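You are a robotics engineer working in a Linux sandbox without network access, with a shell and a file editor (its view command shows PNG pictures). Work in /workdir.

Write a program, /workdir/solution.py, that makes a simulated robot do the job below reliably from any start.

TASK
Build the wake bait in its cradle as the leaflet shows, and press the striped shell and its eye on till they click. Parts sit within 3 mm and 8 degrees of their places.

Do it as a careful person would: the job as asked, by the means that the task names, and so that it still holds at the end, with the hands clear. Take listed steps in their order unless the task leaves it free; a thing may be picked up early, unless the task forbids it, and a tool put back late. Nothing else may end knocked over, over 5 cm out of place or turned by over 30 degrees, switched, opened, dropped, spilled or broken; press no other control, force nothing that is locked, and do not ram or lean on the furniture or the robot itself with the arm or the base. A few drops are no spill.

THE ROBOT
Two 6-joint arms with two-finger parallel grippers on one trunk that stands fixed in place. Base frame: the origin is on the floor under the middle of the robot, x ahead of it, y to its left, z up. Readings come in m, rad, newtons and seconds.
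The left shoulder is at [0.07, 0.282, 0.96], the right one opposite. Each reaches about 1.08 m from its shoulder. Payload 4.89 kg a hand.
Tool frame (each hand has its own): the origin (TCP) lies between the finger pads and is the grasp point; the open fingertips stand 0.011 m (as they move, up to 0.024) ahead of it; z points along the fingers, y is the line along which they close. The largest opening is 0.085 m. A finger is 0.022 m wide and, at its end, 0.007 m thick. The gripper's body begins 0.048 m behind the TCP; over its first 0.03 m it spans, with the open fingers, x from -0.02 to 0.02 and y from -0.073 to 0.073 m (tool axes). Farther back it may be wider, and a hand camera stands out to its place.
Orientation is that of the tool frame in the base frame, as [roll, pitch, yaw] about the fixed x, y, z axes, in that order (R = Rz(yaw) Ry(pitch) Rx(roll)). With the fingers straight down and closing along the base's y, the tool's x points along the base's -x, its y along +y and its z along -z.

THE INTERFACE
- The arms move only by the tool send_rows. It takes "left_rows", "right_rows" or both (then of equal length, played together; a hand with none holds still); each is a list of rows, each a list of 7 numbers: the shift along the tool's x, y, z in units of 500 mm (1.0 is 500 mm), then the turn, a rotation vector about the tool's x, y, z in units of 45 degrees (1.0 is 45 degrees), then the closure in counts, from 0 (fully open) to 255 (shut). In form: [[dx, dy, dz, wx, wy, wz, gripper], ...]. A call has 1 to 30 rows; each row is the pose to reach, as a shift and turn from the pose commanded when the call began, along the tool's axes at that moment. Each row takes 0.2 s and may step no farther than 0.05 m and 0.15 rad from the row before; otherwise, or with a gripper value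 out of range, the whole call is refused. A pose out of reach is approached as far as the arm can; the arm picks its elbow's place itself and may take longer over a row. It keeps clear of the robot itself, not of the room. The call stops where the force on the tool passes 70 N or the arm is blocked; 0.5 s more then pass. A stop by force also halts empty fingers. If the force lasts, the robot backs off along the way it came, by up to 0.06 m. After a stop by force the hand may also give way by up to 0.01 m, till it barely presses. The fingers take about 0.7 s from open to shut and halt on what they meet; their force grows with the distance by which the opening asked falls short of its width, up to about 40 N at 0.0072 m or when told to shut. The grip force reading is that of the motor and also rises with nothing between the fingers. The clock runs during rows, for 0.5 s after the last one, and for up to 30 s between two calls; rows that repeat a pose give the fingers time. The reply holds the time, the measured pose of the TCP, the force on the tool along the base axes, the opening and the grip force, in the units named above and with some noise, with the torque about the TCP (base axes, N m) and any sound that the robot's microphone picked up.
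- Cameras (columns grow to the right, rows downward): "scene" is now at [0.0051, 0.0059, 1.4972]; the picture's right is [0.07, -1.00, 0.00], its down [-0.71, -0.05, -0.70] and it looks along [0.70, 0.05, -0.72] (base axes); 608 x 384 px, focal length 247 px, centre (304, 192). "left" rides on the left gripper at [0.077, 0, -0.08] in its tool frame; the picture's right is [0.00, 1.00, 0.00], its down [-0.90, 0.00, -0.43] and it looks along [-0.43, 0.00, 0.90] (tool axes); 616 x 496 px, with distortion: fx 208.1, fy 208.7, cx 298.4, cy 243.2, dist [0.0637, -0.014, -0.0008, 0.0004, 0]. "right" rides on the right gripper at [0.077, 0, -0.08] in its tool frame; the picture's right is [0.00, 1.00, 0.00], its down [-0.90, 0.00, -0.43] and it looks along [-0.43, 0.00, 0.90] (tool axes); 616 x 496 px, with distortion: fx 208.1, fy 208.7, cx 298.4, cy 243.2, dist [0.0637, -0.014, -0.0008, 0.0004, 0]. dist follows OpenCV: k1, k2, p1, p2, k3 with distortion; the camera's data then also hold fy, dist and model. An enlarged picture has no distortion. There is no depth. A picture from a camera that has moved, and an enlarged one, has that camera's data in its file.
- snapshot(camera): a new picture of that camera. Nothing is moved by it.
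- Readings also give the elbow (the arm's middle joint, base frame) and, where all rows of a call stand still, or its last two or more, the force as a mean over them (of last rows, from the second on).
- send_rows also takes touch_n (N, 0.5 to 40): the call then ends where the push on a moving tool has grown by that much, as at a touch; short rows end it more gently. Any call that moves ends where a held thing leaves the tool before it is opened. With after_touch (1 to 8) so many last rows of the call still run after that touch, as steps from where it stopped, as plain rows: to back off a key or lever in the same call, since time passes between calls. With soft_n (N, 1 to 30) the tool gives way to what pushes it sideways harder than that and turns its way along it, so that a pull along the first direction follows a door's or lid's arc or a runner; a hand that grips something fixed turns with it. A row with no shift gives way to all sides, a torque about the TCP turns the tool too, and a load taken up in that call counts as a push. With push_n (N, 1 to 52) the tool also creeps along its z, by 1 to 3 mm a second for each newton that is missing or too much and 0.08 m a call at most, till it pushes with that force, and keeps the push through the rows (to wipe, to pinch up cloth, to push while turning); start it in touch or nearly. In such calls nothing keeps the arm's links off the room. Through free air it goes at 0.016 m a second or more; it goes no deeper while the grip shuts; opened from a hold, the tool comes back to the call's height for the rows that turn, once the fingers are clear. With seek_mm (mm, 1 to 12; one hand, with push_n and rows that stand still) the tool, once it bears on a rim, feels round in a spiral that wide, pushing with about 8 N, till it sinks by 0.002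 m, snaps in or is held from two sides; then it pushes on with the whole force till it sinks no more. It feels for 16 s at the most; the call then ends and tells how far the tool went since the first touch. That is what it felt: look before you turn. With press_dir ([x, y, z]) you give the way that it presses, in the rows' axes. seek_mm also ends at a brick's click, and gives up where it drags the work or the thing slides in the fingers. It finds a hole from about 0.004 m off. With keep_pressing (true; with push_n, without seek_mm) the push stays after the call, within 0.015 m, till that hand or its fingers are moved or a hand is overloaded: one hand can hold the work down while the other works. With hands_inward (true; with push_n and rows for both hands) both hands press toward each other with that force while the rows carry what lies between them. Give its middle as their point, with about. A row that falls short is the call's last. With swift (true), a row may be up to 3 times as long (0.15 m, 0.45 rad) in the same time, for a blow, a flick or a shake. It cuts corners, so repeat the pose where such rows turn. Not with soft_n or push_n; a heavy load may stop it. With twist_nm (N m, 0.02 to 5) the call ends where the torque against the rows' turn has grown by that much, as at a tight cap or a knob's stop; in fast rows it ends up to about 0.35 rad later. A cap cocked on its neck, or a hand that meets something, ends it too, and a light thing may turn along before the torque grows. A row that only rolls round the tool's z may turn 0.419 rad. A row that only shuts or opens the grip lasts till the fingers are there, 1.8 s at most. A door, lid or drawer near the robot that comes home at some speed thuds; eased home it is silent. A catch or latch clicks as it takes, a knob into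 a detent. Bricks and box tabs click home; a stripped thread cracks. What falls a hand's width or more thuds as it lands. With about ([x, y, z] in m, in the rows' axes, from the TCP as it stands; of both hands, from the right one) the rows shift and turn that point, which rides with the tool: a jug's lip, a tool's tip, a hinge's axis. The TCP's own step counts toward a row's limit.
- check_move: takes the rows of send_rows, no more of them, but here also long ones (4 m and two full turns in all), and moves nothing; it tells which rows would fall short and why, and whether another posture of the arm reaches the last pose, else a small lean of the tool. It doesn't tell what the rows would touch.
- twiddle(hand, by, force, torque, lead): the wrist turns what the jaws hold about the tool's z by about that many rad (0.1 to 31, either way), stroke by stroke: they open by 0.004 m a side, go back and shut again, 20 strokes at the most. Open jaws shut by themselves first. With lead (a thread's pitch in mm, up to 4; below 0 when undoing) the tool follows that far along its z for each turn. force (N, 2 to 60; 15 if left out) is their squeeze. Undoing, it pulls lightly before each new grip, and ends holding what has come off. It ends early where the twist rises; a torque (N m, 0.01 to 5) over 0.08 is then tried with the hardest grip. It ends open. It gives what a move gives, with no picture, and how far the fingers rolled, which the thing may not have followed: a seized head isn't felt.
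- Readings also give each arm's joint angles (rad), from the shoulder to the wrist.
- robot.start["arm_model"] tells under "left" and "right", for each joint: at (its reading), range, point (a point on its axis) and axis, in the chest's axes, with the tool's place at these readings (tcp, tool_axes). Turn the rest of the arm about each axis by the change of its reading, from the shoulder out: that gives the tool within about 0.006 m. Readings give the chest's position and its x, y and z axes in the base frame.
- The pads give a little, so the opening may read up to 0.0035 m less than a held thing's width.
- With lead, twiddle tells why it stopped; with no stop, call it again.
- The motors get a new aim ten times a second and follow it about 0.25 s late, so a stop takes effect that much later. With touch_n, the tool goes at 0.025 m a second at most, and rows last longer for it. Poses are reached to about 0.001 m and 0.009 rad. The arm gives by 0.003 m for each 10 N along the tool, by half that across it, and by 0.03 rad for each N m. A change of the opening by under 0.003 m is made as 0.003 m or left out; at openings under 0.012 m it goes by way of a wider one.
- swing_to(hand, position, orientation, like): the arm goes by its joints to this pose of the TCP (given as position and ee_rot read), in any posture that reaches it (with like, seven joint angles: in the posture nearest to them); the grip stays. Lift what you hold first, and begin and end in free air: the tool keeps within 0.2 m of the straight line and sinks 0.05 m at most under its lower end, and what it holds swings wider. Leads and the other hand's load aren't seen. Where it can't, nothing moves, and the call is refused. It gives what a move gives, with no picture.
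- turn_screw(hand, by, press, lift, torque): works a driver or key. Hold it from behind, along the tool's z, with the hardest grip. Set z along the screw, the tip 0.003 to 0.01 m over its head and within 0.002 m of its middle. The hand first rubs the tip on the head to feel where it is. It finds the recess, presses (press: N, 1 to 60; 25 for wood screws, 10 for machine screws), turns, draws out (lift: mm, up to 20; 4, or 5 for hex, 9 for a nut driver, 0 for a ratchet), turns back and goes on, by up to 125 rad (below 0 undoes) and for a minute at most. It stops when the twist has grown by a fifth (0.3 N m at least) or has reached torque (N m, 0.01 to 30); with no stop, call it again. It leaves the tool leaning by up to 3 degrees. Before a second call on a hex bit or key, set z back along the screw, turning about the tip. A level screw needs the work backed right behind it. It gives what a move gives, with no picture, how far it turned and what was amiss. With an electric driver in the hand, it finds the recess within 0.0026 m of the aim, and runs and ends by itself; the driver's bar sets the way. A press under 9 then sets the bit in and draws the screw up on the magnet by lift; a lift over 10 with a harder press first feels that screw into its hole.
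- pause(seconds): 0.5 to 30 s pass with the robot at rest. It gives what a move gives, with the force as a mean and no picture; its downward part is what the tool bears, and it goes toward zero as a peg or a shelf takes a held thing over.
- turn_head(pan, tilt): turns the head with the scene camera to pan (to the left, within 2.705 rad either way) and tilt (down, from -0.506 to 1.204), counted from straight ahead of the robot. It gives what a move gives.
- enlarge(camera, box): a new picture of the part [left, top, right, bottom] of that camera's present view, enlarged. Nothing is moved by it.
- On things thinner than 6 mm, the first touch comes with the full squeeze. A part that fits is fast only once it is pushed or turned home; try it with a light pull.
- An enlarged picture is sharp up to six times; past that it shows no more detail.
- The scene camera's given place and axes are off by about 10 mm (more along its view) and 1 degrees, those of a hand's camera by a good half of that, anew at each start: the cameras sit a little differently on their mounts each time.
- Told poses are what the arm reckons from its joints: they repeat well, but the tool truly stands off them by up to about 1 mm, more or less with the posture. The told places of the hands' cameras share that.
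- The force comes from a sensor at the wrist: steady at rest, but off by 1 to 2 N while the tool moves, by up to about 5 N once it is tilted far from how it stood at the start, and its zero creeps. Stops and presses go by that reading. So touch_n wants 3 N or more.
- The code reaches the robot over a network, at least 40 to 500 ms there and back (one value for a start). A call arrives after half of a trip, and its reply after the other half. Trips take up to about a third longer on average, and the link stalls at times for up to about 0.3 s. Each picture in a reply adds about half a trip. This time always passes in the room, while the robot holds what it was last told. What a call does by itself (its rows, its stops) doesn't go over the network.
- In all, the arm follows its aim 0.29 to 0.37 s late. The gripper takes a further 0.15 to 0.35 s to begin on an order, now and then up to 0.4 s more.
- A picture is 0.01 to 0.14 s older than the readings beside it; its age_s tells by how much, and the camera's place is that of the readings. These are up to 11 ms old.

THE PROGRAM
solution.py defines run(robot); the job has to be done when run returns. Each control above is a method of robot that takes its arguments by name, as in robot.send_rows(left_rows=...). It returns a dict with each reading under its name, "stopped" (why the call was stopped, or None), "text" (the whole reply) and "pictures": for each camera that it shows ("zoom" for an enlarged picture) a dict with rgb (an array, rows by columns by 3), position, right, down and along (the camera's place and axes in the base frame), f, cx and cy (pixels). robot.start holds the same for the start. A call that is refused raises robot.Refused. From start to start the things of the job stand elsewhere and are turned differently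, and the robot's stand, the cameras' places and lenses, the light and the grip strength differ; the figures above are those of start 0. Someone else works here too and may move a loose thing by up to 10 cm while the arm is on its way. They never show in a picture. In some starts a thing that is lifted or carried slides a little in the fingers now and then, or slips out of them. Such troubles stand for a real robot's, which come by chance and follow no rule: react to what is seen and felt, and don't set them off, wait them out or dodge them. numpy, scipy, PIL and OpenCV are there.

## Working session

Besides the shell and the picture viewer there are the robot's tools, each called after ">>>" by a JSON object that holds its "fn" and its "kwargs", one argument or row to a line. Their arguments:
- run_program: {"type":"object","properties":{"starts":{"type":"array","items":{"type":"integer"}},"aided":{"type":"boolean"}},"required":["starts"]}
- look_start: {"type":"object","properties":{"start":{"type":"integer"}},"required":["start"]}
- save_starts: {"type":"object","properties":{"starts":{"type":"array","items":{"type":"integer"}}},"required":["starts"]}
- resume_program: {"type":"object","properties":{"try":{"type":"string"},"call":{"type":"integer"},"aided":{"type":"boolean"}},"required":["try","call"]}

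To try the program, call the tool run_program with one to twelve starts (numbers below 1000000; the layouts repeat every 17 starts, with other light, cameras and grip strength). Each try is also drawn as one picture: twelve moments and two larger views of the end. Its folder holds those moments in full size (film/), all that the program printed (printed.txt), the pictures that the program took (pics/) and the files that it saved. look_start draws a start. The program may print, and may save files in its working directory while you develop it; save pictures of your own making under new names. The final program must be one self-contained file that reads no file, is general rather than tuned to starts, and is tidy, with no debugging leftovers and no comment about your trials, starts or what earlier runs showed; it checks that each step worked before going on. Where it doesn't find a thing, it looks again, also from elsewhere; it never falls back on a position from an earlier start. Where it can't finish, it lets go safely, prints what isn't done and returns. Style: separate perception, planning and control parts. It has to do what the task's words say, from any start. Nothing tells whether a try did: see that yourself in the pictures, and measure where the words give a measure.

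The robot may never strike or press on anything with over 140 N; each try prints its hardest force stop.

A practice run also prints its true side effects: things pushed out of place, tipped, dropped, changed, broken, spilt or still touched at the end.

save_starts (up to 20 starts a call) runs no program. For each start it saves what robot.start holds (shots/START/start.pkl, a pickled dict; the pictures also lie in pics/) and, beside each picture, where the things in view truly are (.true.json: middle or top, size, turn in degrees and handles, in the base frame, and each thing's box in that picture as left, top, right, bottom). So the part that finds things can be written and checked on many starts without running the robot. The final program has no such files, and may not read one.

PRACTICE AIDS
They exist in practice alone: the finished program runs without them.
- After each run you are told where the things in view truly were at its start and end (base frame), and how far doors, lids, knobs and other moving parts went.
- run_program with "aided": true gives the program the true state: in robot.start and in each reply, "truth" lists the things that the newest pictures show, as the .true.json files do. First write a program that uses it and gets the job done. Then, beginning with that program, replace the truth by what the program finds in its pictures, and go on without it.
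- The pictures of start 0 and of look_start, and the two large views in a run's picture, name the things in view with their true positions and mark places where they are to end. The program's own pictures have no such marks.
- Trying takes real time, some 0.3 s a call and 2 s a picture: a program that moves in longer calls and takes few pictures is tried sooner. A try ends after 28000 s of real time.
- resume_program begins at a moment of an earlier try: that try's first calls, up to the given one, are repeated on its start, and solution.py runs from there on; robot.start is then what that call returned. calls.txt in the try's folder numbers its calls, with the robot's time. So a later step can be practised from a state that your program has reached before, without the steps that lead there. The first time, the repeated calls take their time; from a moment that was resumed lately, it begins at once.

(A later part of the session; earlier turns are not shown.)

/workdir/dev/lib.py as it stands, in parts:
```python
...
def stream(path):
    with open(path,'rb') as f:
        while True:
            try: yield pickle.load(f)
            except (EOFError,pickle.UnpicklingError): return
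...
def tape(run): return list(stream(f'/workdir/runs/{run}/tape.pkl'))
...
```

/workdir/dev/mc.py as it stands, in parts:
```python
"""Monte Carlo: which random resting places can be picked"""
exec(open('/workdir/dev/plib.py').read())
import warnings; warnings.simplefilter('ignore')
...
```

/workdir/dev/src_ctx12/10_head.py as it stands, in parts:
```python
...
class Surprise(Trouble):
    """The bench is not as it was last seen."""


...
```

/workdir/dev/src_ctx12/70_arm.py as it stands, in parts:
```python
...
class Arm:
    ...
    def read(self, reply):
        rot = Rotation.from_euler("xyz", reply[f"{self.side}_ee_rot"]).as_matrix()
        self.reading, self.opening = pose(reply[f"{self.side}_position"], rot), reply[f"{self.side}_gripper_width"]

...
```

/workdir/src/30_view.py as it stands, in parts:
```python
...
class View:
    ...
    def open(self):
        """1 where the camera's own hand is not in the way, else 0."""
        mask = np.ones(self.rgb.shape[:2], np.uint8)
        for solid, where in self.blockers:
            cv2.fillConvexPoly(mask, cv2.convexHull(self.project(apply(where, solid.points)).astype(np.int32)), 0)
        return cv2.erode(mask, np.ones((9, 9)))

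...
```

```bash
cd /workdir; sed -n '/\[ 20[0-9] /,/\[ 38[0-9] .*plan/p' runs/034_start31/trace.txt | cut -c1-170; sed -n '/\[ 50[5-9] /,/\[ 54[0-9] /p' runs/034_start31/trace.txt | cut -c1-190
```

```text
[ 204    75]    lower touch False F [1.0, -0.3, -0.1] part-seat [-0.21 -0.44 -0.4 ]
[ 205    75]    jaws 14.0 -> 14.4
[ 207    76]    fit sits hanger 0.96 moved [ 0.7 -0.2 -0.7] rpy [0.4 1.5 0.3] TRUE e0.7 t2
[ 207    76] BUILT front belly hanger
[ 207    76]    plan from_bench hanger@[ 860. -197.  758.] (0.15 route[R pick(lean 0/0 yaw -157 w10 o21) put(lean 1/0 yaw -176 w10 o14)])
[ 207    76] pick right hanger@[ 860. -197.  758.] (lean 0/0 yaw -157 w10 o21)
[ 208    76]    jaws 21.0 -> 20.9
[ 213    76]    fit approach hanger 0.01 moved [ 0.13  0.04 -0.01] false
[ 213    76] !! pick Trouble the hanger is not where it was
[ 213    76] find_again hanger@[ 860. -197.  758.]
[ 220    78]    fit confirm hanger 0.00 moved [ 0.3  0.3 -0. ] rpy [ 0.1 -0.3  0.1] false
[ 220    78]    close [ 860. -197.  758.] hanger nothing
[ 220    78] take_stock
[ 254    84]    large cradle 0.73 [705.6  22.  763.8] rpy [ -0.1   0.1 -86.9]
[ 254    84]    large striped shell 0.86 [ 937.6 -110.9  749.4] rpy [  0.1  -0.2 -92.6]
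[ 254   110]    hints e0.46 h0.43 h0.36 b0.35 s0.34 b0.33 b0.32 s0.29 l0.25 s0.22 s0.21 s0.20 s0.19 s0.17 s0.17 h0.17 s0.17 s0.16 s0.16 s0.15 b0.13 h0.11 h0.10 l0.08 s0.0
[ 260   112]    close [ 823. -128.  754.] hanger 0.52/0.94=0.489 [ 822.9 -127.9  754.1] rpy [-89.8  -1.3  -9.8] TRUE e0.4 t90
[ 266   116]    close [ 729. -219.  772.] lip 0.40/0.71=0.287 [ 730.  -220.3  767.6] rpy [ -0.2  -0.7 -89.9] TRUE e0.5 t0
[ 272   117]    close [639. -13. 755.] slug nothing
[ 278   119]    close [726. 209. 753.] ball 0.57/0.80=0.457 [720.5 204.8 765.9] rpy [ 4.2 -0.9 -7. ] TRUE e1.3 t0
[ 278   135]    hints s0.25 s0.22 s0.20 s0.19 s0.19 s0.18 s0.17 s0.17 s0.17 s0.16 s0.16 b0.16 s0.15 s0.14 s0.22 s0.21 s0.12 s0.12 s0.12 b0.12 b0.10 s0.10 s0.09 s0.08 s0.0
[ 284   137]    close [639.  22. 754.] slug 0.33/0.50=0.166 [636.9  20.8 754.7] rpy [90.9 11.   0.4] false
[ 290   139]    close [743. -23. 773.] slug 0.33/0.48=0.160 [741.  -22.3 771.1] rpy [ 3.  10.2  6.6] false
[ 296   140]    close [639.   6. 761.] slug nothing
[ 302   141]    close [775. 208. 756.] ball 0.57/0.87=0.495 [770.4 204.9 766.1] rpy [ 1.4 -1.1  1.6] TRUE e1.1 t0
[ 308   144]    close [639.  38. 761.] slug 0.29/0.56=0.162 [637.   33.  754.5] rpy [89.4  6.  -0.1] false
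[ 315   145]    close [675. 208. 753.] ball 0.56/0.89=0.496 [670.6 204.7 766.8] rpy [ 2.9 -2.6 -2.8] TRUE e0.5 t0
[ 373   155]    large cradle 0.88 [705.8  22.  763.8] rpy [  0.    0.1 -86.9]
[ 373   156]    large striped shell 0.91 [ 937.7 -111.   749.3] rpy [  0.   -0.  -92.6]
[ 373   189]    hints e0.49 h0.45 b0.36 h0.36 b0.34 s0.32 s0.31 s0.30 b0.29 l0.20 b0.14 h0.13 s0.13 h0.13 s0.19 s0.19 b0.18 s0.09 s0.08 l0.07 s0.12 s0.07 s0.07 s0.11 s0.0
[ 380   191]    close [860. 313. 749.] slug 0.40/0.81=0.324 [860.7 312.7 749.5] rpy [-0.4 -1.7 -7. ] TRUE e0.7 t0
[ 380   191]    missing [] rss 324
[ 380   191]    plan from_bench hanger@[868. -89. 758.] (0.15 route[R pick(lean 0/0 yaw -86 w10 o21) put(lean 1/0 yaw -176 w10 o14)])
[ 505   224]    lower touch False F [0.9, 0.3, 1.6] part-seat [ 0.14 -0.05  0.12]
[ 506   224]    jaws 15.0 -> 14.8
[ 508   225]    fit sits slug 0.83 moved [ 0.  -0.2 -0.2] rpy [0.6 0.3 0.1] TRUE e0.8 t178
[ 508   225] BUILT rear slug
[ 508   225]    plan from_bench ball@[770. 205. 766.] (0.94 route[L pick(lean 6/0 yaw 49 w14 o25) put(lean 2/0 yaw 2 w14 o18)])
[ 508   225] pick left ball@[770. 205. 766.] (lean 6/0 yaw 49 w14 o25)
[ 509   226]    jaws 25.0 -> 24.8
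[ 512   226]    fit approach ball 0.98 moved [0.45 0.33 0.01] TRUE e1.0 t0
[ 515   226]    jaws 8.3 -> 14.0
[ 517   226]    in hand ball 0.98 [-3.3  0.2 19.5] rpy [-180.    14.3 -180. ] change [-0.18  0.18 -1.56] [-0.   0.1  0. ] TRUE e0.9 t10
[ 517   227]    plan from_hand 0 route[L]
[ 517   227] set_down left
[ 519   227]    lower touch True F [0.8, -0.1, 1.3] part-seat [   9.16 -115.14  -23.54]
[ 520   227]    jaws 20.0 -> 20.5
[ 521   227] find_again ball@[812.  26. 756.]
[ 528   228]    fit confirm ball 0.84 moved [-0.2 -0.2 -0.2] rpy [0.3 0.1 0.1] TRUE e0.5 t10
[ 528   229]    plan from_bench ball@[671. 205. 767.] (0.95 route[L pick(lean 0/-6 yaw -56 w14 o25) put(lean 2/0 yaw 2 w14 o18)])
[ 528   229] pick left ball@[671. 205. 767.] (lean 0/-6 yaw -56 w14 o25)
[ 529   229]    jaws 25.0 -> 25.2
[ 532   229]    fit approach ball 0.73 moved [ 0.06 -0.17  0.12] TRUE e0.7 t0
[ 535   229]    jaws 8.3 -> 14.0
[ 537   230]    in hand ball 0.99 [-2.6  0.2 21.6] rpy [-179.7    0.   -90. ] change [-0.12  0.16 -0.01] [ 0.  -0.3 -0. ] TRUE e0.6 t1
[ 537   230]    plan from_hand 0 route[L put(lean 2/0 yaw 2 w14 o18)]
[ 537   230] insert left <middle ball> (lean 2/0 yaw 2 w14 o18)
[ 539   230]    in hand ball 0.98 [-2.4  0.2 21.5] rpy [-179.3   -0.   -90. ] change [ 0.11  0.02 -0.13] [-0.  -0.4 -0. ] TRUE e0.6 t7
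[ 540   230]    fit refit_base pocketed shell 1.00 moved [0.3 0.1 0.2] rpy [ 1.6 -0.   0.4] 
```

```bash
cd /workdir; sed -n 44,118p runs/033_start25/trace.txt | cut -c1-175 | grep -v -E "jaws|in hand|refit_base|lower touch"; cat > /tmp/a.py <<'E'
exec(open('/workdir/dev/plib.py').read())
last=None
for n,e in enumerate(stream('/workdir/runs/033_start25/tape.pkl')):
    if n==0: continue
    if n>300: break
    for t in e[2].get('truth',[]):
        if 'striped' in t['name']:
            if last is None or np.linalg.norm(np.subtract(t['centre'],last[1]))>0.002: print(n,e[0],t['centre'],'last seen',last)
            last=(n,t['centre'])
E
python3 /tmp/a.py
```

```text
[ 161    61]    plan from_hand 0 route[L put(lean 0/0 yaw -89 w53 o57)]
[ 161    61] insert left <pocketed shell> (lean 0/0 yaw -89 w53 o57)
[ 170    62]    fit sits pocketed shell 0.87 moved [-0.6 -0.1  1.7] rpy [ 1.1  0.1 -0.3] 
[ 170    62] BUILT pocketed shell
[ 170    63]    plan from_bench hanger@[995. -38. 758.] (2.35 route[R pick(lean 29/0 yaw -155 w10 o21) put(lean 31/0 yaw -165 w10 o14)])
[ 170    63]    plan from_bench hanger@[799. -39. 759.] (2.83 route[L pick(lean 11/-1 yaw -9 w10 o21) put(lean 0/1 yaw -75 w10 o14)])
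[ 170    64]    plan from_bench hanger@[ 897. -137.  758.] (0.83 route[R pick(lean 9/0 yaw 113 w10 o21) put(lean 10/0 yaw -135 w10 o14)])
[ 170    64] pick right hanger@[ 897. -137.  758.] (lean 9/0 yaw 113 w10 o21)
[ 174    64]    fit approach hanger 0.95 moved [0.01 0.07 0.12] TRUE e0.9 t0
[ 179    64]    plan from_hand 1 route[R put(lean 11/1 yaw -133 w10 o14)]
[ 179    64] insert right <nose hanger> (lean 11/1 yaw -133 w10 o14)
[ 189    65]    fit sits hanger 0.95 moved [-0.6  0.3 -0.7] rpy [-0.1  0.5  0.6] TRUE e1.3 t2
[ 189    65] BUILT nose hanger
[ 189    65]    plan from_bench hanger@[995. -38. 758.] (2.37 route[R pick(lean 29/0 yaw -155 w10 o21) put(lean 29/0 yaw -74 w10 o14)])
[ 189    66]    plan from_bench hanger@[799. -39. 759.] (2.79 route[L pick(lean 11/-1 yaw -9 w10 o21) put(lean 0/0 yaw 14 w10 o14)])
[ 189    66]    plan from_bench hanger@[675. -77. 758.] (0.15 route[L pick(lean 0/0 yaw -117 w10 o21) put(lean 0/0 yaw 14 w10 o14)])
[ 189    66] pick left hanger@[675. -77. 758.] (lean 0/0 yaw -117 w10 o21)
[ 194    67]    fit approach hanger 0.87 moved [ 0.65  0.24 -0.23] TRUE e0.5 t0
[ 199    67]    plan from_hand 0 route[L put(lean 0/1 yaw 13 w10 o14)]
[ 199    67] insert left <front belly hanger> (lean 0/1 yaw 13 w10 o14)
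[ 209    68]    fit sits hanger 0.79 moved [-0.5 -0.1 -1.3] rpy [ 0.2 -0.3  0.1] TRUE e1.0 t2
[ 209    68] BUILT front belly hanger
[ 209    68]    plan from_bench hanger@[995. -38. 758.] (2.38 route[R pick(lean 30/0 yaw -125 w10 o21) put(lean 28/1 yaw -44 w10 o14)])
[ 209    69]    plan from_bench hanger@[799. -39. 759.] (2.31 route[R pick(lean 21/-1 yaw -9 w10 o21) put(lean 8/0 yaw 14 w10 o14)])
[ 209    69] pick right hanger@[799. -39. 759.] (lean 21/-1 yaw -9 w10 o21)
[ 213    69]    fit approach hanger 0.93 moved [ 0.13 -0.13 -0.08] TRUE e1.1 t11
[ 218    70]    plan from_hand 1 route[R put(lean 7/3 yaw 13 w10 o14)]
[ 218    70] insert right <rear belly hanger> (lean 7/3 yaw 13 w10 o14)
[ 228    71]    fit sits hanger 0.78 moved [-0.3 -0.3 -1.2] rpy [0.1 0.3 0.5] TRUE e1.1 t2
[ 228    71] BUILT rear belly hanger
[ 228    72]    plan from_bench hanger@[995. -38. 758.] (2.45 route[R pick(lean 30/0 yaw -125 w10 o21)])
[ 228    72] pick right hanger@[995. -38. 758.] (lean 30/0 yaw -125 w10 o21)
[ 232    72]    fit approach hanger 0.91 moved [-0.09 -0.25  0.1 ] TRUE e1.3 t0
[ 237    73]    plan from_hand 1 route[R]
[ 237    73] set_down right
[ 243    73] find_again hanger@[888. 127. 773.]
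[ 250    84]    fit confirm hanger 0.07 moved [-1.2 -0.5  0.2] rpy [-1.3 -1.5  1.1] false
[ 250    85]    close [888. 127. 773.] hanger nothing
[ 250    85] take_stock
[ 285    89]    large cradle 0.92 [784.7 124.9 763.4] rpy [ -0.1   0.2 -89.9]
[ 285    89]    large striped shell 0.79 [881.5  50.3 749.5] rpy [ -0.5  -0.1 -93.3]
[ 285   109]    hints e0.45 h0.32 s0.31 b0.29 s0.27 s0.25 s0.25 s0.24 l0.22 s0.21 s0.19 s0.17 s0.17 h0.14 s0.13 h0.12 s0.19 h0.10 s0.08 s0.08 s0.07 s0.07 l0.06 s0.05 s0.05 s0.
[ 291   112]    close [873. 167. 754.] hanger 0.52/0.94=0.492 [872.3 166.5 754. ] rpy [89.9 -1.3  9. ] TRUE e1.1 t90
[ 299   113]    close [770. 306. 761.] ball 0.58/0.77=0.445 [770.2 305.3 766.7] rpy [ 5.7  5.1 -0.5] TRUE e0.9 t0
1 send_rows [0.941, 0.015, 0.758] last seen None
84 send_rows [0.882, 0.05, 0.758] last seen (83, [0.941, 0.015, 0.758])
```

```bash
cd /workdir; ls; wc -l src/*; cat src/90_job.py
```

```text
dev
pics
runs
shots
solution.py
src
start0
   151 src/10_head.py
    76 src/15_solid.py
    73 src/20_hand.py
   129 src/25_kit.py
   129 src/30_view.py
   177 src/34_fit.py
    68 src/36_bench.py
   219 src/38_parts.py
   165 src/40_world.py
   164 src/50_kin.py
   174 src/55_grips.py
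   311 src/58_routes.py
   129 src/70_arm.py
    63 src/80_crew.py
   244 src/82_survey.py
   202 src/86_fitter.py
   130 src/90_job.py
  2604 total
# ======================================================================================
# The job
# ======================================================================================

class Job:
    """Works through the steps of the leaflet, one action at a time, each chosen by what is known of the bench."""

    EFFORT_PER_STEP, EFFORT_OF_STOCKTAKING = 56, 10

    def __init__(self, crew):
        self.crew, self.bench, self.planner = crew, crew.bench, crew.planner
        self.surveyor = Surveyor(crew)
        self.fitter = Fitter(crew, self.surveyor)
        self.inspected = False
        self.shoves = 0     # in the present step

    def build(self):
        for preparation in (self.surveyor.calibrate, self.surveyor.find_board):
            if not self.insist(preparation):
                raise Trouble("the bench cannot be made out")
        effort = collections.Counter()
        while self.bench.pending():
            step = self.bench.pending()[0]
            if step not in effort:
                self.planner.given_up, self.shoves = [], 0
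            effort[step] += self.EFFORT_OF_STOCKTAKING if self.bench.stale and not self.crew.holder() else 1
            if effort[step] > self.EFFORT_PER_STEP:
                raise Trouble(f"the {step.name} failed too often")
            self.attempt(self.advance, step)

    def attempt(self, action, *arguments):
        """Carry out an action and return whether it worked; where it fails, note what has to be looked at again."""
        try:
            action(*arguments)
            return True
        except (Trouble, ValueError) as trouble:
            print(f"Setback: {trouble}.")
            self.inspected = False
            self.bench.stale |= isinstance(trouble, (Surprise, ValueError))
            if isinstance(trouble, Slip):
                self.fitter.write_off(trouble.arm)
            return False

    def insist(self, action, *arguments):
        return any(self.attempt(action, *arguments) for _ in range(4))

    def advance(self, step):
        bench, holder = self.bench, self.crew.holder()
        unseen = [part for part in bench.loose if not part.support]
        placed = [part for part in bench.loose if part.shape is step.shape and bench.seated(step, part.pose)]
        if holder:
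            self.carry_on(holder, step)
        elif bench.stale:
            self.surveyor.take_stock()
        elif unseen:
            self.surveyor.find_again(unseen[0])
        elif step in bench.built:
            self.fitter.press(step)
        elif placed and self.fitter.vain_presses < 2:
            bench.build(step, placed[0])
        elif step is UPPER_SHELL and not self.inspected and not any(map(bench.over_cradle, bench.loose)):
            self.inspected = self.surveyor.inspect()
        else:
            self.fetch(step)

    def fetch(self, step):
        """Pick up the handiest part for a step, one that lies on the cradle first, or move it to where it can be gripped."""
        parts = [part for part in self.bench.loose if part.shape is step.shape]
        if not parts:
            raise Surprise(f"there is no {step.shape.name} to be seen")
        options = []
        for part in [part for part in parts if self.bench.over_cradle(part)] or parts:
            options.append((*self.planner.from_bench(part, step), part))
            if options[-1][0] < 1.5:
                break
        cost, route, part = cheaper(*options)
        cost, action, how = self.handling(part, (cost, self.fitter.pick, route and (route.hand, route.pick)))
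        if not np.isfinite(cost):
            raise Surprise(f"no hand gets at the {part.shape.name}")
        self.shoves += action != self.fitter.pick
        action(self.crew.arms[how[0]], part, *how[1:])

    def handling(self, part, best):
        """The cost, action and arguments of picking a part up, or of shoving it first; that gets dearer each time."""
        ways = [(self.planner.drag, self.fitter.drag, 18)]
        if part.shape in SHELLS:
            ways = [(self.planner.rake, self.fitter.rake, 2), (self.planner.drag, self.fitter.drag, 6)]
        for plan, action, handicap in ways:
            if best[0] > handicap + self.shoves + 1:
                cost, how = plan(part)
                best = cheaper(best, (cost + handicap + self.shoves, action, how))
        return best

    def carry_on(self, arm, step):
        """Put in the part that a hand holds, pass it on, or set it aside."""
        route = None
        if not self.bench.stale and arm.load.tries > 0:
            route = self.planner.from_hand(self.crew.arms.index(arm), arm.tool, arm.load, step)
        if route and route.put:
            self.fitter.insert(arm, step, route.put)
        elif route and route.handover:
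            self.fitter.hand_over(arm, route)
        else:
            self.fitter.set_down(arm)

    def empty_hands(self):
        while arm := self.crew.holder():
            self.fitter.set_down(arm)

    def finish(self):
        """Set down what is still held, take the hands away, and tell what is not done."""
        self.insist(self.empty_hands)
        for arm in self.crew.arms:
            self.insist(self.crew.park, arm)
        left = ", ".join(step.name for step in self.bench.pending())
        print(f"Not done: {left}." if left else "The wake bait is built; the striped shell and the eye have clicked.")


def run(robot):
    arms, job = [Arm(robot, side) for side in ("left", "right")], None
    try:
        for arm in arms:
            arm.follow(arm.kin.between(arm.tool, arm.home, 0.035, 0.1))
        job = Job(Crew(arms, Bench(sight_cradle(robot))))
        job.build()
    except Trouble as trouble:
        print(f"Stopped: {trouble}." + ("" if job else " Nothing is built."))
    finally:
        if job:
            job.finish()
```

```bash
cd /workdir; cat src/10_head.py src/15_solid.py src/20_hand.py src/25_kit.py
```

```text
"""Build the wake bait in its cradle, in the order of the leaflet.

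The file has five parts: geometry and the kit's measures, perception, planning, control, and the job.
Lengths are in metres; a pose is a 4x4 matrix in the base frame unless its name says otherwise.
"""
import collections
import contextlib
import functools
import itertools
from dataclasses import dataclass, replace

import cv2
import numpy as np
from scipy import ndimage
from scipy.linalg import block_diag
from scipy.optimize import least_squares
from scipy.spatial import ConvexHull, cKDTree
from scipy.spatial.transform import Rotation

# ======================================================================================
# Geometry
# ======================================================================================

MM = 1e-3
X, Y, Z = np.eye(3)


class Trouble(Exception):
    """A step did not work."""


class Surprise(Trouble):
    """The bench is not as it was last seen."""


def cheaper(*options):
    """The first of the cheapest among some pairs of a cost and a result."""
    return min(options, key=lambda option: option[0])


def unit(v):
    v = np.asarray(v, float)
    return v / np.maximum(np.linalg.norm(v, axis=-1, keepdims=True), 1e-12)


def pose(p=(0, 0, 0), rot=np.eye(3)):
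    p, rot = np.asarray(p, float), np.asarray(rot, float)
    out = np.zeros(np.broadcast_shapes(p.shape[:-1], rot.shape[:-2]) + (4, 4))
    out[..., :3, :3], out[..., :3, 3], out[..., 3, 3] = rot, p, 1
    return out


def shift(x=0.0, y=0.0, z=0.0):
    return pose([x, y, z])


def turn(axis, angle=1.0):
    vec = np.asarray(angle, float)[..., None] * np.asarray(axis, float)
    return pose(rot=Rotation.from_rotvec(vec.reshape(-1, 3)).as_matrix().reshape(vec.shape + (3,)))


def inv(t):
    return np.linalg.inv(t)


def place(t):
    return t[..., :3, 3]


def apply(t, points):
    return np.asarray(points) @ np.swapaxes(t[..., :3, :3], -1, -2) + (place(t) if t.ndim == 2 else place(t)[..., None, :])


def rotvec(t):
    return Rotation.from_matrix(t[..., :3, :3]).as_rotvec()


def heading(t):
    return np.arctan2(t[..., 1, 0], t[..., 0, 0])


def level(t):
    """The pose with its tilt taken out."""
    return pose(place(t), turn(Z, heading(t))[:3, :3])


def distance(a, b):
    return np.linalg.norm(place(a) - place(b), axis=-1)


def angle_between(a, b):
    return np.arccos(np.clip((unit(a) * unit(b)).sum(-1), -1, 1))


def swing(a, b):
    """The least turn that takes direction a to direction b."""
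    return turn(unit(np.cross(a, b)), angle_between(a, b))


def nudged(t, step):
    """The pose shifted by step[:3] and turned about its own origin by step[3:], along the outer axes."""
    return pose(place(t) + step[:3], (turn(step[3:]) @ t)[:3, :3])


def slanted(azimuth, angle):
    """The direction that lies at an angle from straight up, toward an azimuth."""
    return np.array([np.sin(angle) * np.cos(azimuth), np.sin(angle) * np.sin(azimuth), np.cos(angle)])


def wrap(angle):
    return (angle + np.pi) % (2 * np.pi) - np.pi


def circle(radius, centre=(0, 0, 0), n=40):
    a = np.arange(n) * 2 * np.pi / n
    return np.c_[radius * np.cos(a), radius * np.sin(a), 0 * a] + centre


def tilts(rings):
    """No turn, then rings of turns about level axes, each ring given as (angle, count)."""
    return turn(np.vstack([0 * X, *(circle(angle, n=count) for angle, count in rings)]))


def spins(count):
    return turn(Z, np.arange(count) * 2 * np.pi / count)


def pairs(first, second):
    """Every product of a pose from the first stack and one from the second."""
    return (first[:, None] @ second[None]).reshape(-1, 4, 4)


def lathe(profile, n=40):
    return np.vstack([circle(r * MM, (0, 0, z * MM), n) for r, z in profile])


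def corners(xs, ys, zs):
    return np.array(list(itertools.product(xs, ys, zs)), float)


def trace(loop, step):
    """Evenly spaced points along a closed polygon, with their directions."""
    sides = np.roll(loop, -1, 0) - loop
    ends = np.cumsum(np.linalg.norm(sides, axis=1))
    count = max(8, int(ends[-1] / step))
    s = (np.arange(count) + 0.5) * ends[-1] / count
    i = np.searchsorted(ends, s)
    along = unit(sides[i])
    return loop[i] + sides[i] - along * (ends[i] - s)[:, None], along


class Solid:
    """A convex body, given by its corner points."""

    def __init__(self, points):
        hull = ConvexHull(points)
        self.points = points[hull.vertices]
        self.planes = np.unique(hull.equations.round(6), axis=0)
        self.middle = self.points.mean(0)

    def silhouette(self, viewpoint):
        """The corner points on its outline, anticlockwise as seen from the viewpoint."""
        back = unit(viewpoint - self.middle)
        u = unit(np.cross(back, np.eye(3)[np.argmin(abs(back))]))
        rays = viewpoint - self.points
        flat = np.c_[rays @ u, rays @ np.cross(back, u)] / (rays @ back)[:, None]
        return self.points[cv2.convexHull(flat.astype(np.float32) * 1000, returnPoints=False)[:, 0]]

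    def hides(self, points, viewpoint, margin=0.0):
        """Which points have this body, grown by the margin, between them and the viewpoint."""
        normals = self.planes[:, :3]
        start = points @ normals.T + self.planes[:, 3] - margin
        rate = (viewpoint - points) @ normals.T
        crossing = -start / np.where(abs(rate) < 1e-12, 1e-12, rate)
        enter = np.where(rate < 0, crossing, 0).max(1).clip(0)
        leave = np.where(rate >= 0, crossing, 1).min(1)
        return enter < leave

    def roof(self, at, grid):
        """The cells under this body at a pose, and the height of its top over each."""
        rows, columns = np.nonzero(grid.footprint(apply(at, self.points)))
        planes = self.planes @ inv(at)
        planes = planes[planes[:, 2] > 0.05]
        flat = grid.corner + grid.cell * np.c_[columns, rows]
        return (rows, columns), (-(flat @ planes[:, :2].T + planes[:, 3]) / planes[:, 2]).min(1)


def box(xs, ys, zs):
    """A block from its bounds in millimetres."""
    return Solid(corners(xs, ys, zs) * MM)


class Grid:
    """Square cells over the bench. An image on it has x along its columns and y along its rows."""

    def __init__(self, centre, half, cell):
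        self.corner, self.cell = np.asarray(centre[:2]) - half, cell
        self.size = tuple(int(n) + 1 for n in np.broadcast_to(2 * np.asarray(half) / cell, 2).round())

    def cells(self, points):
        return (points[..., :2] - self.corner) / self.cell

    def index(self, points):
        cells = self.cells(points).round().astype(int).clip(0, np.array(self.size) - 1)
        return cells[..., 1], cells[..., 0]

    def point(self, column, row, height):
        return np.r_[self.corner + self.cell * np.array([column, row]), height]

    def around(self, mask):
        """The part of the grid that holds some cells; the whole grid if there are none."""
        column, row, *size = cv2.boundingRect(mask.astype(np.uint8))
        half = (np.array(size) - 1) * self.cell / 2
        return Grid(self.point(column, row, 0)[:2] + half, half, self.cell) if min(size) > 1 else self

    def disc(self, radius):
        n = np.arange(-int(radius / self.cell + 0.01), int(radius / self.cell + 0.01) + 1)
        return (np.hypot(n, n[:, None]) <= radius / self.cell + 0.3).astype(np.uint8)

    def footprint(self, points, margin=0.0):
        """The cells under the convex hull of some points."""
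        mask = np.zeros(self.size[::-1], np.uint8)
        hull = cv2.convexHull(self.cells(points).astype(np.float32))
        cv2.fillConvexPoly(mask, (hull * 16).round().astype(np.int32), 1, shift=4)
        return cv2.dilate(mask, self.disc(margin)) > 0


# ======================================================================================
# Measures of the hand
# ======================================================================================

FULL_OPENING = 85 * MM
TOUCH = 4       # the least force that the wrist tells for sure, in newtons
DOWN = pose(rot=np.diag([-1.0, 1.0, -1.0]))
SIGHT_LINE = np.linspace((20, 0, -5), (77, 0, -80), 7) * MM     # from between the pads to the camera
WRIST_BULGE = np.vstack([circle(0.06, n=12), circle(0.042, -0.042 * Z, 8), -0.06 * Z])


def tool_turn(yaw, lean=0.0):
    """Fingers down with the camera toward the robot, then leant (above 0 lifts the camera) and yawed."""
    return turn(Z, yaw) @ turn(Y, lean) @ DOWN


def tip_reach(opening):
    """How far the fingertips stand ahead of the tool's origin."""
    return np.sqrt(0.057 ** 2 - (opening / 2 - 0.006) ** 2) - 0.0327


def hand_blocks(opening, swept_to=None):
    """Bounds in millimetres of the blocks that enclose the hand; the pads may sweep to a smaller opening."""
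    gap, tip = opening / 2 / MM, tip_reach(opening) / MM
    inner = gap if swept_to is None else swept_to / 2 / MM
    far = max(tip, tip_reach(2 * inner * MM) / MM)
    blocks = [((-20, 20), (-62, 62), (-100, -46)), ((-56, 38), (-38, 38), (-125, -82)),
              ((-40, 40), (-40, 40), (-190, -125)), ((60, 100), (-20, 20), (-120, -80))]
    for s in (1, -1):
        blocks += [((-11, 11), (s * inner, s * (gap + 7.5)), (tip - 38, far)),
                   ((-7, 7), (s * (gap + 7), s * (gap + 13.5)), (tip - 38, tip - 6)),
                   ((-15, 15), (s * gap, s * (gap + 31)), (tip - 56, tip - 39)),
                   ((-20, 20), (s * gap, s * min(73, gap + 48)), (-80, tip - 56))]
    return blocks


def hand_solids(tool, opening):
    """The fingers and the palm as bodies that block a view; a narrow slit between the pads shows nothing of use."""
    return [(box(*bounds), tool) for bounds in hand_blocks(opening, opening * (opening > 4 * MM)) if bounds[2][1] > -80]


@functools.lru_cache(maxsize=None)
def hand_points(opening_mm, sweep_mm=0):
    """Points all over the hand, and the berth that each needs because of their spacing."""
    points, berths = [], []
    for bounds in hand_blocks(opening_mm * MM, (opening_mm - sweep_mm) * MM):
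        spacing, berth = (4, 0) if bounds[2][1] > -10 else (13, 5)
        lattice = corners(*(np.linspace(low, high, int(np.ceil(abs(high - low) / spacing)) + 1) for low, high in bounds))
        points.append(lattice[np.any([np.isin(lattice[:, i], bounds[i]) for i in range(3)], 0)])
        berths += [berth] * len(points[-1])
    return np.vstack(points) * MM, np.array(berths) * MM


def fingertips(width, opening):
    """Points on the ends of the fingers, shut to a width and opened; for arrays of both."""
    width, opening = np.broadcast_arrays(width, opening)
    edges = [(width / 2, tip_reach(width)), (opening / 2 + 3.5 * MM, tip_reach(opening)),
             (opening / 2 + 7.5 * MM, tip_reach(opening)), (width / 2 + 7.5 * MM, tip_reach(width))]
    return np.stack([np.stack([0 * y + x * MM, side * y, z], -1) for y, z in edges for side in (1, -1) for x in (-11, 0, 11)], -2)


def behind_finger(across, ahead):
    """Whether a finger hides points from the camera; they are given from the middle of its tip, along the tool's x and z."""
    return across < 11 * MM - 0.63 * ahead


def hand_hulls(width, opening):
    """Lower and upper corners of four boxes that hold the hand: pads, body, wrist and camera."""
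    tip, half = tip_reach(width) / MM, opening / 2 / MM + 13.5
    return MM * np.array([[(-11, -half, tip - 39), (11, half, tip)], [(-20, -73, -100), (20, 73, tip - 39)],
                          [(-56, -40, -190), (40, 40, -82)], [(60, -20, -120), (100, 20, -80)]])


# ======================================================================================
# Measures of the kit
# ======================================================================================

@dataclass(eq=False)
class Shape:
    """What a camera can see of a thing: convex bodies, flat rims (loop, normal), and thin bright lines."""
    name: str
    tint: str
    solids: list
    rims: tuple = ()
    lines: tuple = ()
    outlined: int = 1      # how many of the solids show their silhouette

    def bodies(self):
        """The solids, and the lines given some thickness."""
        return self.solids + [Solid((line[:, None] + corners(*[(-1, 1)] * 3) * WIRE_RADIUS).reshape(-1, 3)) for line in self.lines]

    def bulk(self):
        """Points all over it."""
        step = max(1.5 * MM, self.size / 40)
        loops = [body.silhouette(axis) for body in self.bodies for axis in (X, Y, Z)]
        return np.vstack([trace(loop, step)[0] for loop in loops] + [loop for loop in loops if len(loop) < 9])

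    def size(self):
        return np.ptp(np.vstack([body.points for body in self.bodies]), axis=0).max()


def prism(profile, half_thickness):
    return Solid(np.array([(x, y, z) for y, z in profile for x in (-half_thickness, half_thickness)]) * MM)


def plug(radius):
    """Body and end faces of a chamfered cylinder 18 mm long."""
    body = Solid(lathe([(radius - 1, -9), (radius, -8), (radius, 8), (radius - 1, 9)]))
    return body, [(circle((radius - 1) * MM, s * 9 * MM * Z), s * Z) for s in (1, -1)]


def dome(side):
    """A shell's outer body, above (1) or below (-1) its flat face."""
    a = np.linspace(0, np.pi, 17)
    across, up = np.sign(np.cos(a)) * abs(np.cos(a)) ** 0.6, np.sin(a).clip(0) ** 0.6
    return Solid(np.vstack([np.c_[0 * a + x, w * across, side * h * up] for x, w, h in STATIONS]))


# A shell's frame lies in its flat face, x toward the tail, y toward the back. Stations: x, half width, height.
STATIONS = MM * np.array([(-95, 6, 5), (-91, 12, 9), (-82, 18, 12.5), (-65, 23, 15.5), (-40, 26, 17.3),
                          (-10, 26.5, 17.5), (20, 25, 16.8), (50, 21, 15), (75, 16.5, 12.5), (95, 12, 10)])
OUTLINE = np.vstack([STATIONS * [1, -1, 0], STATIONS[::-1] * [1, 1, 0]])
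SHELL_DEPTH = STATIONS[:, 2].max()
HANGER_SEATS = [shift(x * MM, y * MM) @ turn(Z, np.radians(wire))
                for x, y, wire in ((-78, 0, 180), (-46, -8.5, -90), (52, -4, -90), (78, 0, 0))]
SLUG_SEATS = [shift(x * MM, -8.5 * MM) for x in (-22, 2, 26)]
BALL_SEATS = [shift(x * MM, 10.5 * MM) for x in (-10, -34, 14)]
POCKETS = [circle(r * MM, place(seat)) for seats, r in ((HANGER_SEATS, 5.27), (SLUG_SEATS, 5.77), (BALL_SEATS, 7.56))
           for seat in seats]
PEGS = MM * np.array([(-87.5, 21.7, 0), (-87.5, -21.7, 0), (68, 23.2, 0), (68, -23.2, 0), (101, 0, 0)])
SOCKET = np.array([-64, 7, 15.5]) * MM
PLATE_HEIGHT, BOARD_HEIGHT = 16 * MM, 8.5 * MM
USUAL_HEIGHT = 0.76                                     # of a bench: a first guess for the head's camera
FIXTURE_HEIGHT, CLUTTER_HEIGHT, LEAFLET_HEIGHT = 15 * MM, 85 * MM, 320 * MM

POCKETED = Shape("pocketed shell", "white", [dome(-1)], [(loop, Z) for loop in (OUTLINE, *POCKETS)], outlined=0)
STRIPED = Shape("striped shell", "paint", [dome(1)], [(circle(r * MM, SOCKET), Z) for r in (2.8, 6.9)])
BOARD_EDGE = corners((-0.17, 0.17), (-0.28, 0.28), (0,))[[0, 2, 3, 1]]
BOARD = Shape("board", "board", [Solid(np.vstack([BOARD_EDGE, BOARD_EDGE - BOARD_HEIGHT * Z]))], [(BOARD_EDGE, Z)], outlined=0)
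CRADLE = Shape("cradle", "blue", [box((-120, 120), (-60, 60), (-16, 0))]
               + [Solid(lathe([(5, 0), (5, 13), (3, 15)], 16) + peg) for peg in PEGS], lines=(OUTLINE + 0.6 * MM * Z,), outlined=0)
PLATE = Shape("cradle", "blue", CRADLE.solids[:1], [(corners((-0.12, 0.12), (-0.06, 0.06), (0,))[[0, 2, 3, 1]], Z)], outlined=0)
EYE_SOCKET = Shape("socket", "paint", [Solid(lathe([(7, -1), (7, 0)]) + SOCKET)], STRIPED.rims, outlined=0)
SLUG = Shape("slug", "grey", [plug(5.5)[0]], plug(5.5)[1])
BARREL = Shape("hanger", "brass", [plug(5)[0]], plug(5)[1])
WIRE_RADIUS = 0.8 * MM
WIRE = (np.array([(5.5, 0, 0), (19.5, 0, 0)]) * MM, circle(4.1 * MM, 24 * MM * X))
BARE_WIRE = Shape("hanger", "brass", BARREL.solids, lines=WIRE, outlined=0)
HANGER = Shape("hanger", "brass", BARREL.solids, BARREL.rims, WIRE)
BALL = Shape("ball", "grey", [Solid(lathe([(7 * np.sin(a), 7 * np.cos(a)) for a in np.linspace(0.1, np.pi - 0.1, 19)], 32))])
EYE = Shape("eye", "red", [Solid(lathe([(7, -2.15), (7, 2.95), (5.8, 5.1), (3.65, 6.45)])), Solid(lathe([(2.4, -6.5), (2.4, -2.15)], 20))],
            [(circle(3.65 * MM, 6.45 * MM * Z), Z), (circle(2.4 * MM, -6.5 * MM * Z), -Z)], outlined=2)
LIP = Shape("lip", "lime", [prism([(y, s * z) for y, z in side for s in (1, -1)], 1.5)
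                            for side in (((-24, 11.5), (-19, 17.5), (-9, 17.5), (6, 8)), ((6, 7.5), (22.7, 7.5), (24, 6.2)))],
            outlined=2)
FLIPS = turn(X, [0, np.pi])
SYMMETRIES = {POCKETED: spins(1), STRIPED: spins(1), HANGER: FLIPS, SLUG: pairs(spins(24), FLIPS), EYE: spins(24),
              LIP: turn(Y, [0, np.pi]), BALL: pairs(tilts(((0.25, 8), (0.5, 12))), spins(24))}

SHELLS = (POCKETED, STRIPED)
AXES = {BALL: 0 * Z[None], SLUG: Z[None], EYE: Z[None]}     # the directions that count, for parts that are round
LEADING_POINTS = {shape: MM * np.array(points) for shape, points in (
    (POCKETED, [(-85, 0, 0), (70, 0, 0)]), (STRIPED, [(-75, 0, 0), (70, 0, 0)]), (HANGER, [(0, 0, -9), (12, 0, 0)]),
    (SLUG, [(0, 0, -9)]), (BALL, [(0, 0, 0)]), (LIP, [(0, 8, -7.5), (0, 24, -7.5)]), (EYE, [(0, 0, -6.5)]))}


def askew(shape, first, second):
    """The angle by which two poses of a shape differ, its symmetries left aside."""
    axes, turns = AXES.get(shape, np.eye(3)), (inv(first) @ second @ SYMMETRIES[shape])[:, :3, :3]
    return np.linalg.norm(axes @ turns - axes, axis=2).max(1).min()


@dataclass(eq=False)
class Step:
    """One part of the lure, with its seat in the frame of the pocketed shell."""
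    name: str
    shape: Shape
    seat: np.ndarray
    entry: float                # height over its seat at which it meets what it goes into
    sunk: float                 # height over its seat below which it is in
    drop: float = 0.0           # how far it may fall into its seat when let go
    floor: float = 0.0          # level in the shell's frame that the fingertips stay above
    crown: np.ndarray = None    # where it is pressed, in the shell's frame


STEPS = [
    Step("pocketed shell", POCKETED, shift(), 15 * MM, 3.5 * MM, floor=-SHELL_DEPTH),
    *(Step(f"{name} hanger", HANGER, seat, 9 * MM, 5 * MM, 3 * MM)
      for name, seat in zip(("nose", "front belly", "rear belly", "tail"), HANGER_SEATS)),
    *(Step(f"{name} slug", SLUG, seat, 9 * MM, 5 * MM, 3 * MM) for name, seat in zip(("front", "middle", "rear"), SLUG_SEATS)),
    *(Step(f"{name} ball", BALL, shift(z=0.7 * MM) @ seat, 7 * MM, 6 * MM, 4.5 * MM)
      for name, seat in zip(("middle", "front", "rear"), BALL_SEATS)),
    Step("diving lip", LIP, shift(-63 * MM, -31.5 * MM, MM), 6.5 * MM, 2.5 * MM, floor=-SHELL_DEPTH),
    Step("striped shell", STRIPED, shift(), 9 * MM, 2.5 * MM, crown=np.array([-10 * MM, 0, SHELL_DEPTH])),
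    Step("eye", EYE, pose(SOCKET + 2.5 * MM * Z), 3 * MM, 1.2 * MM, floor=SOCKET[2] + 0.5 * MM, crown=SOCKET + 9 * MM * Z),
]
LOWER_SHELL, UPPER_SHELL = (step for step in STEPS if step.shape in (POCKETED, STRIPED))
```

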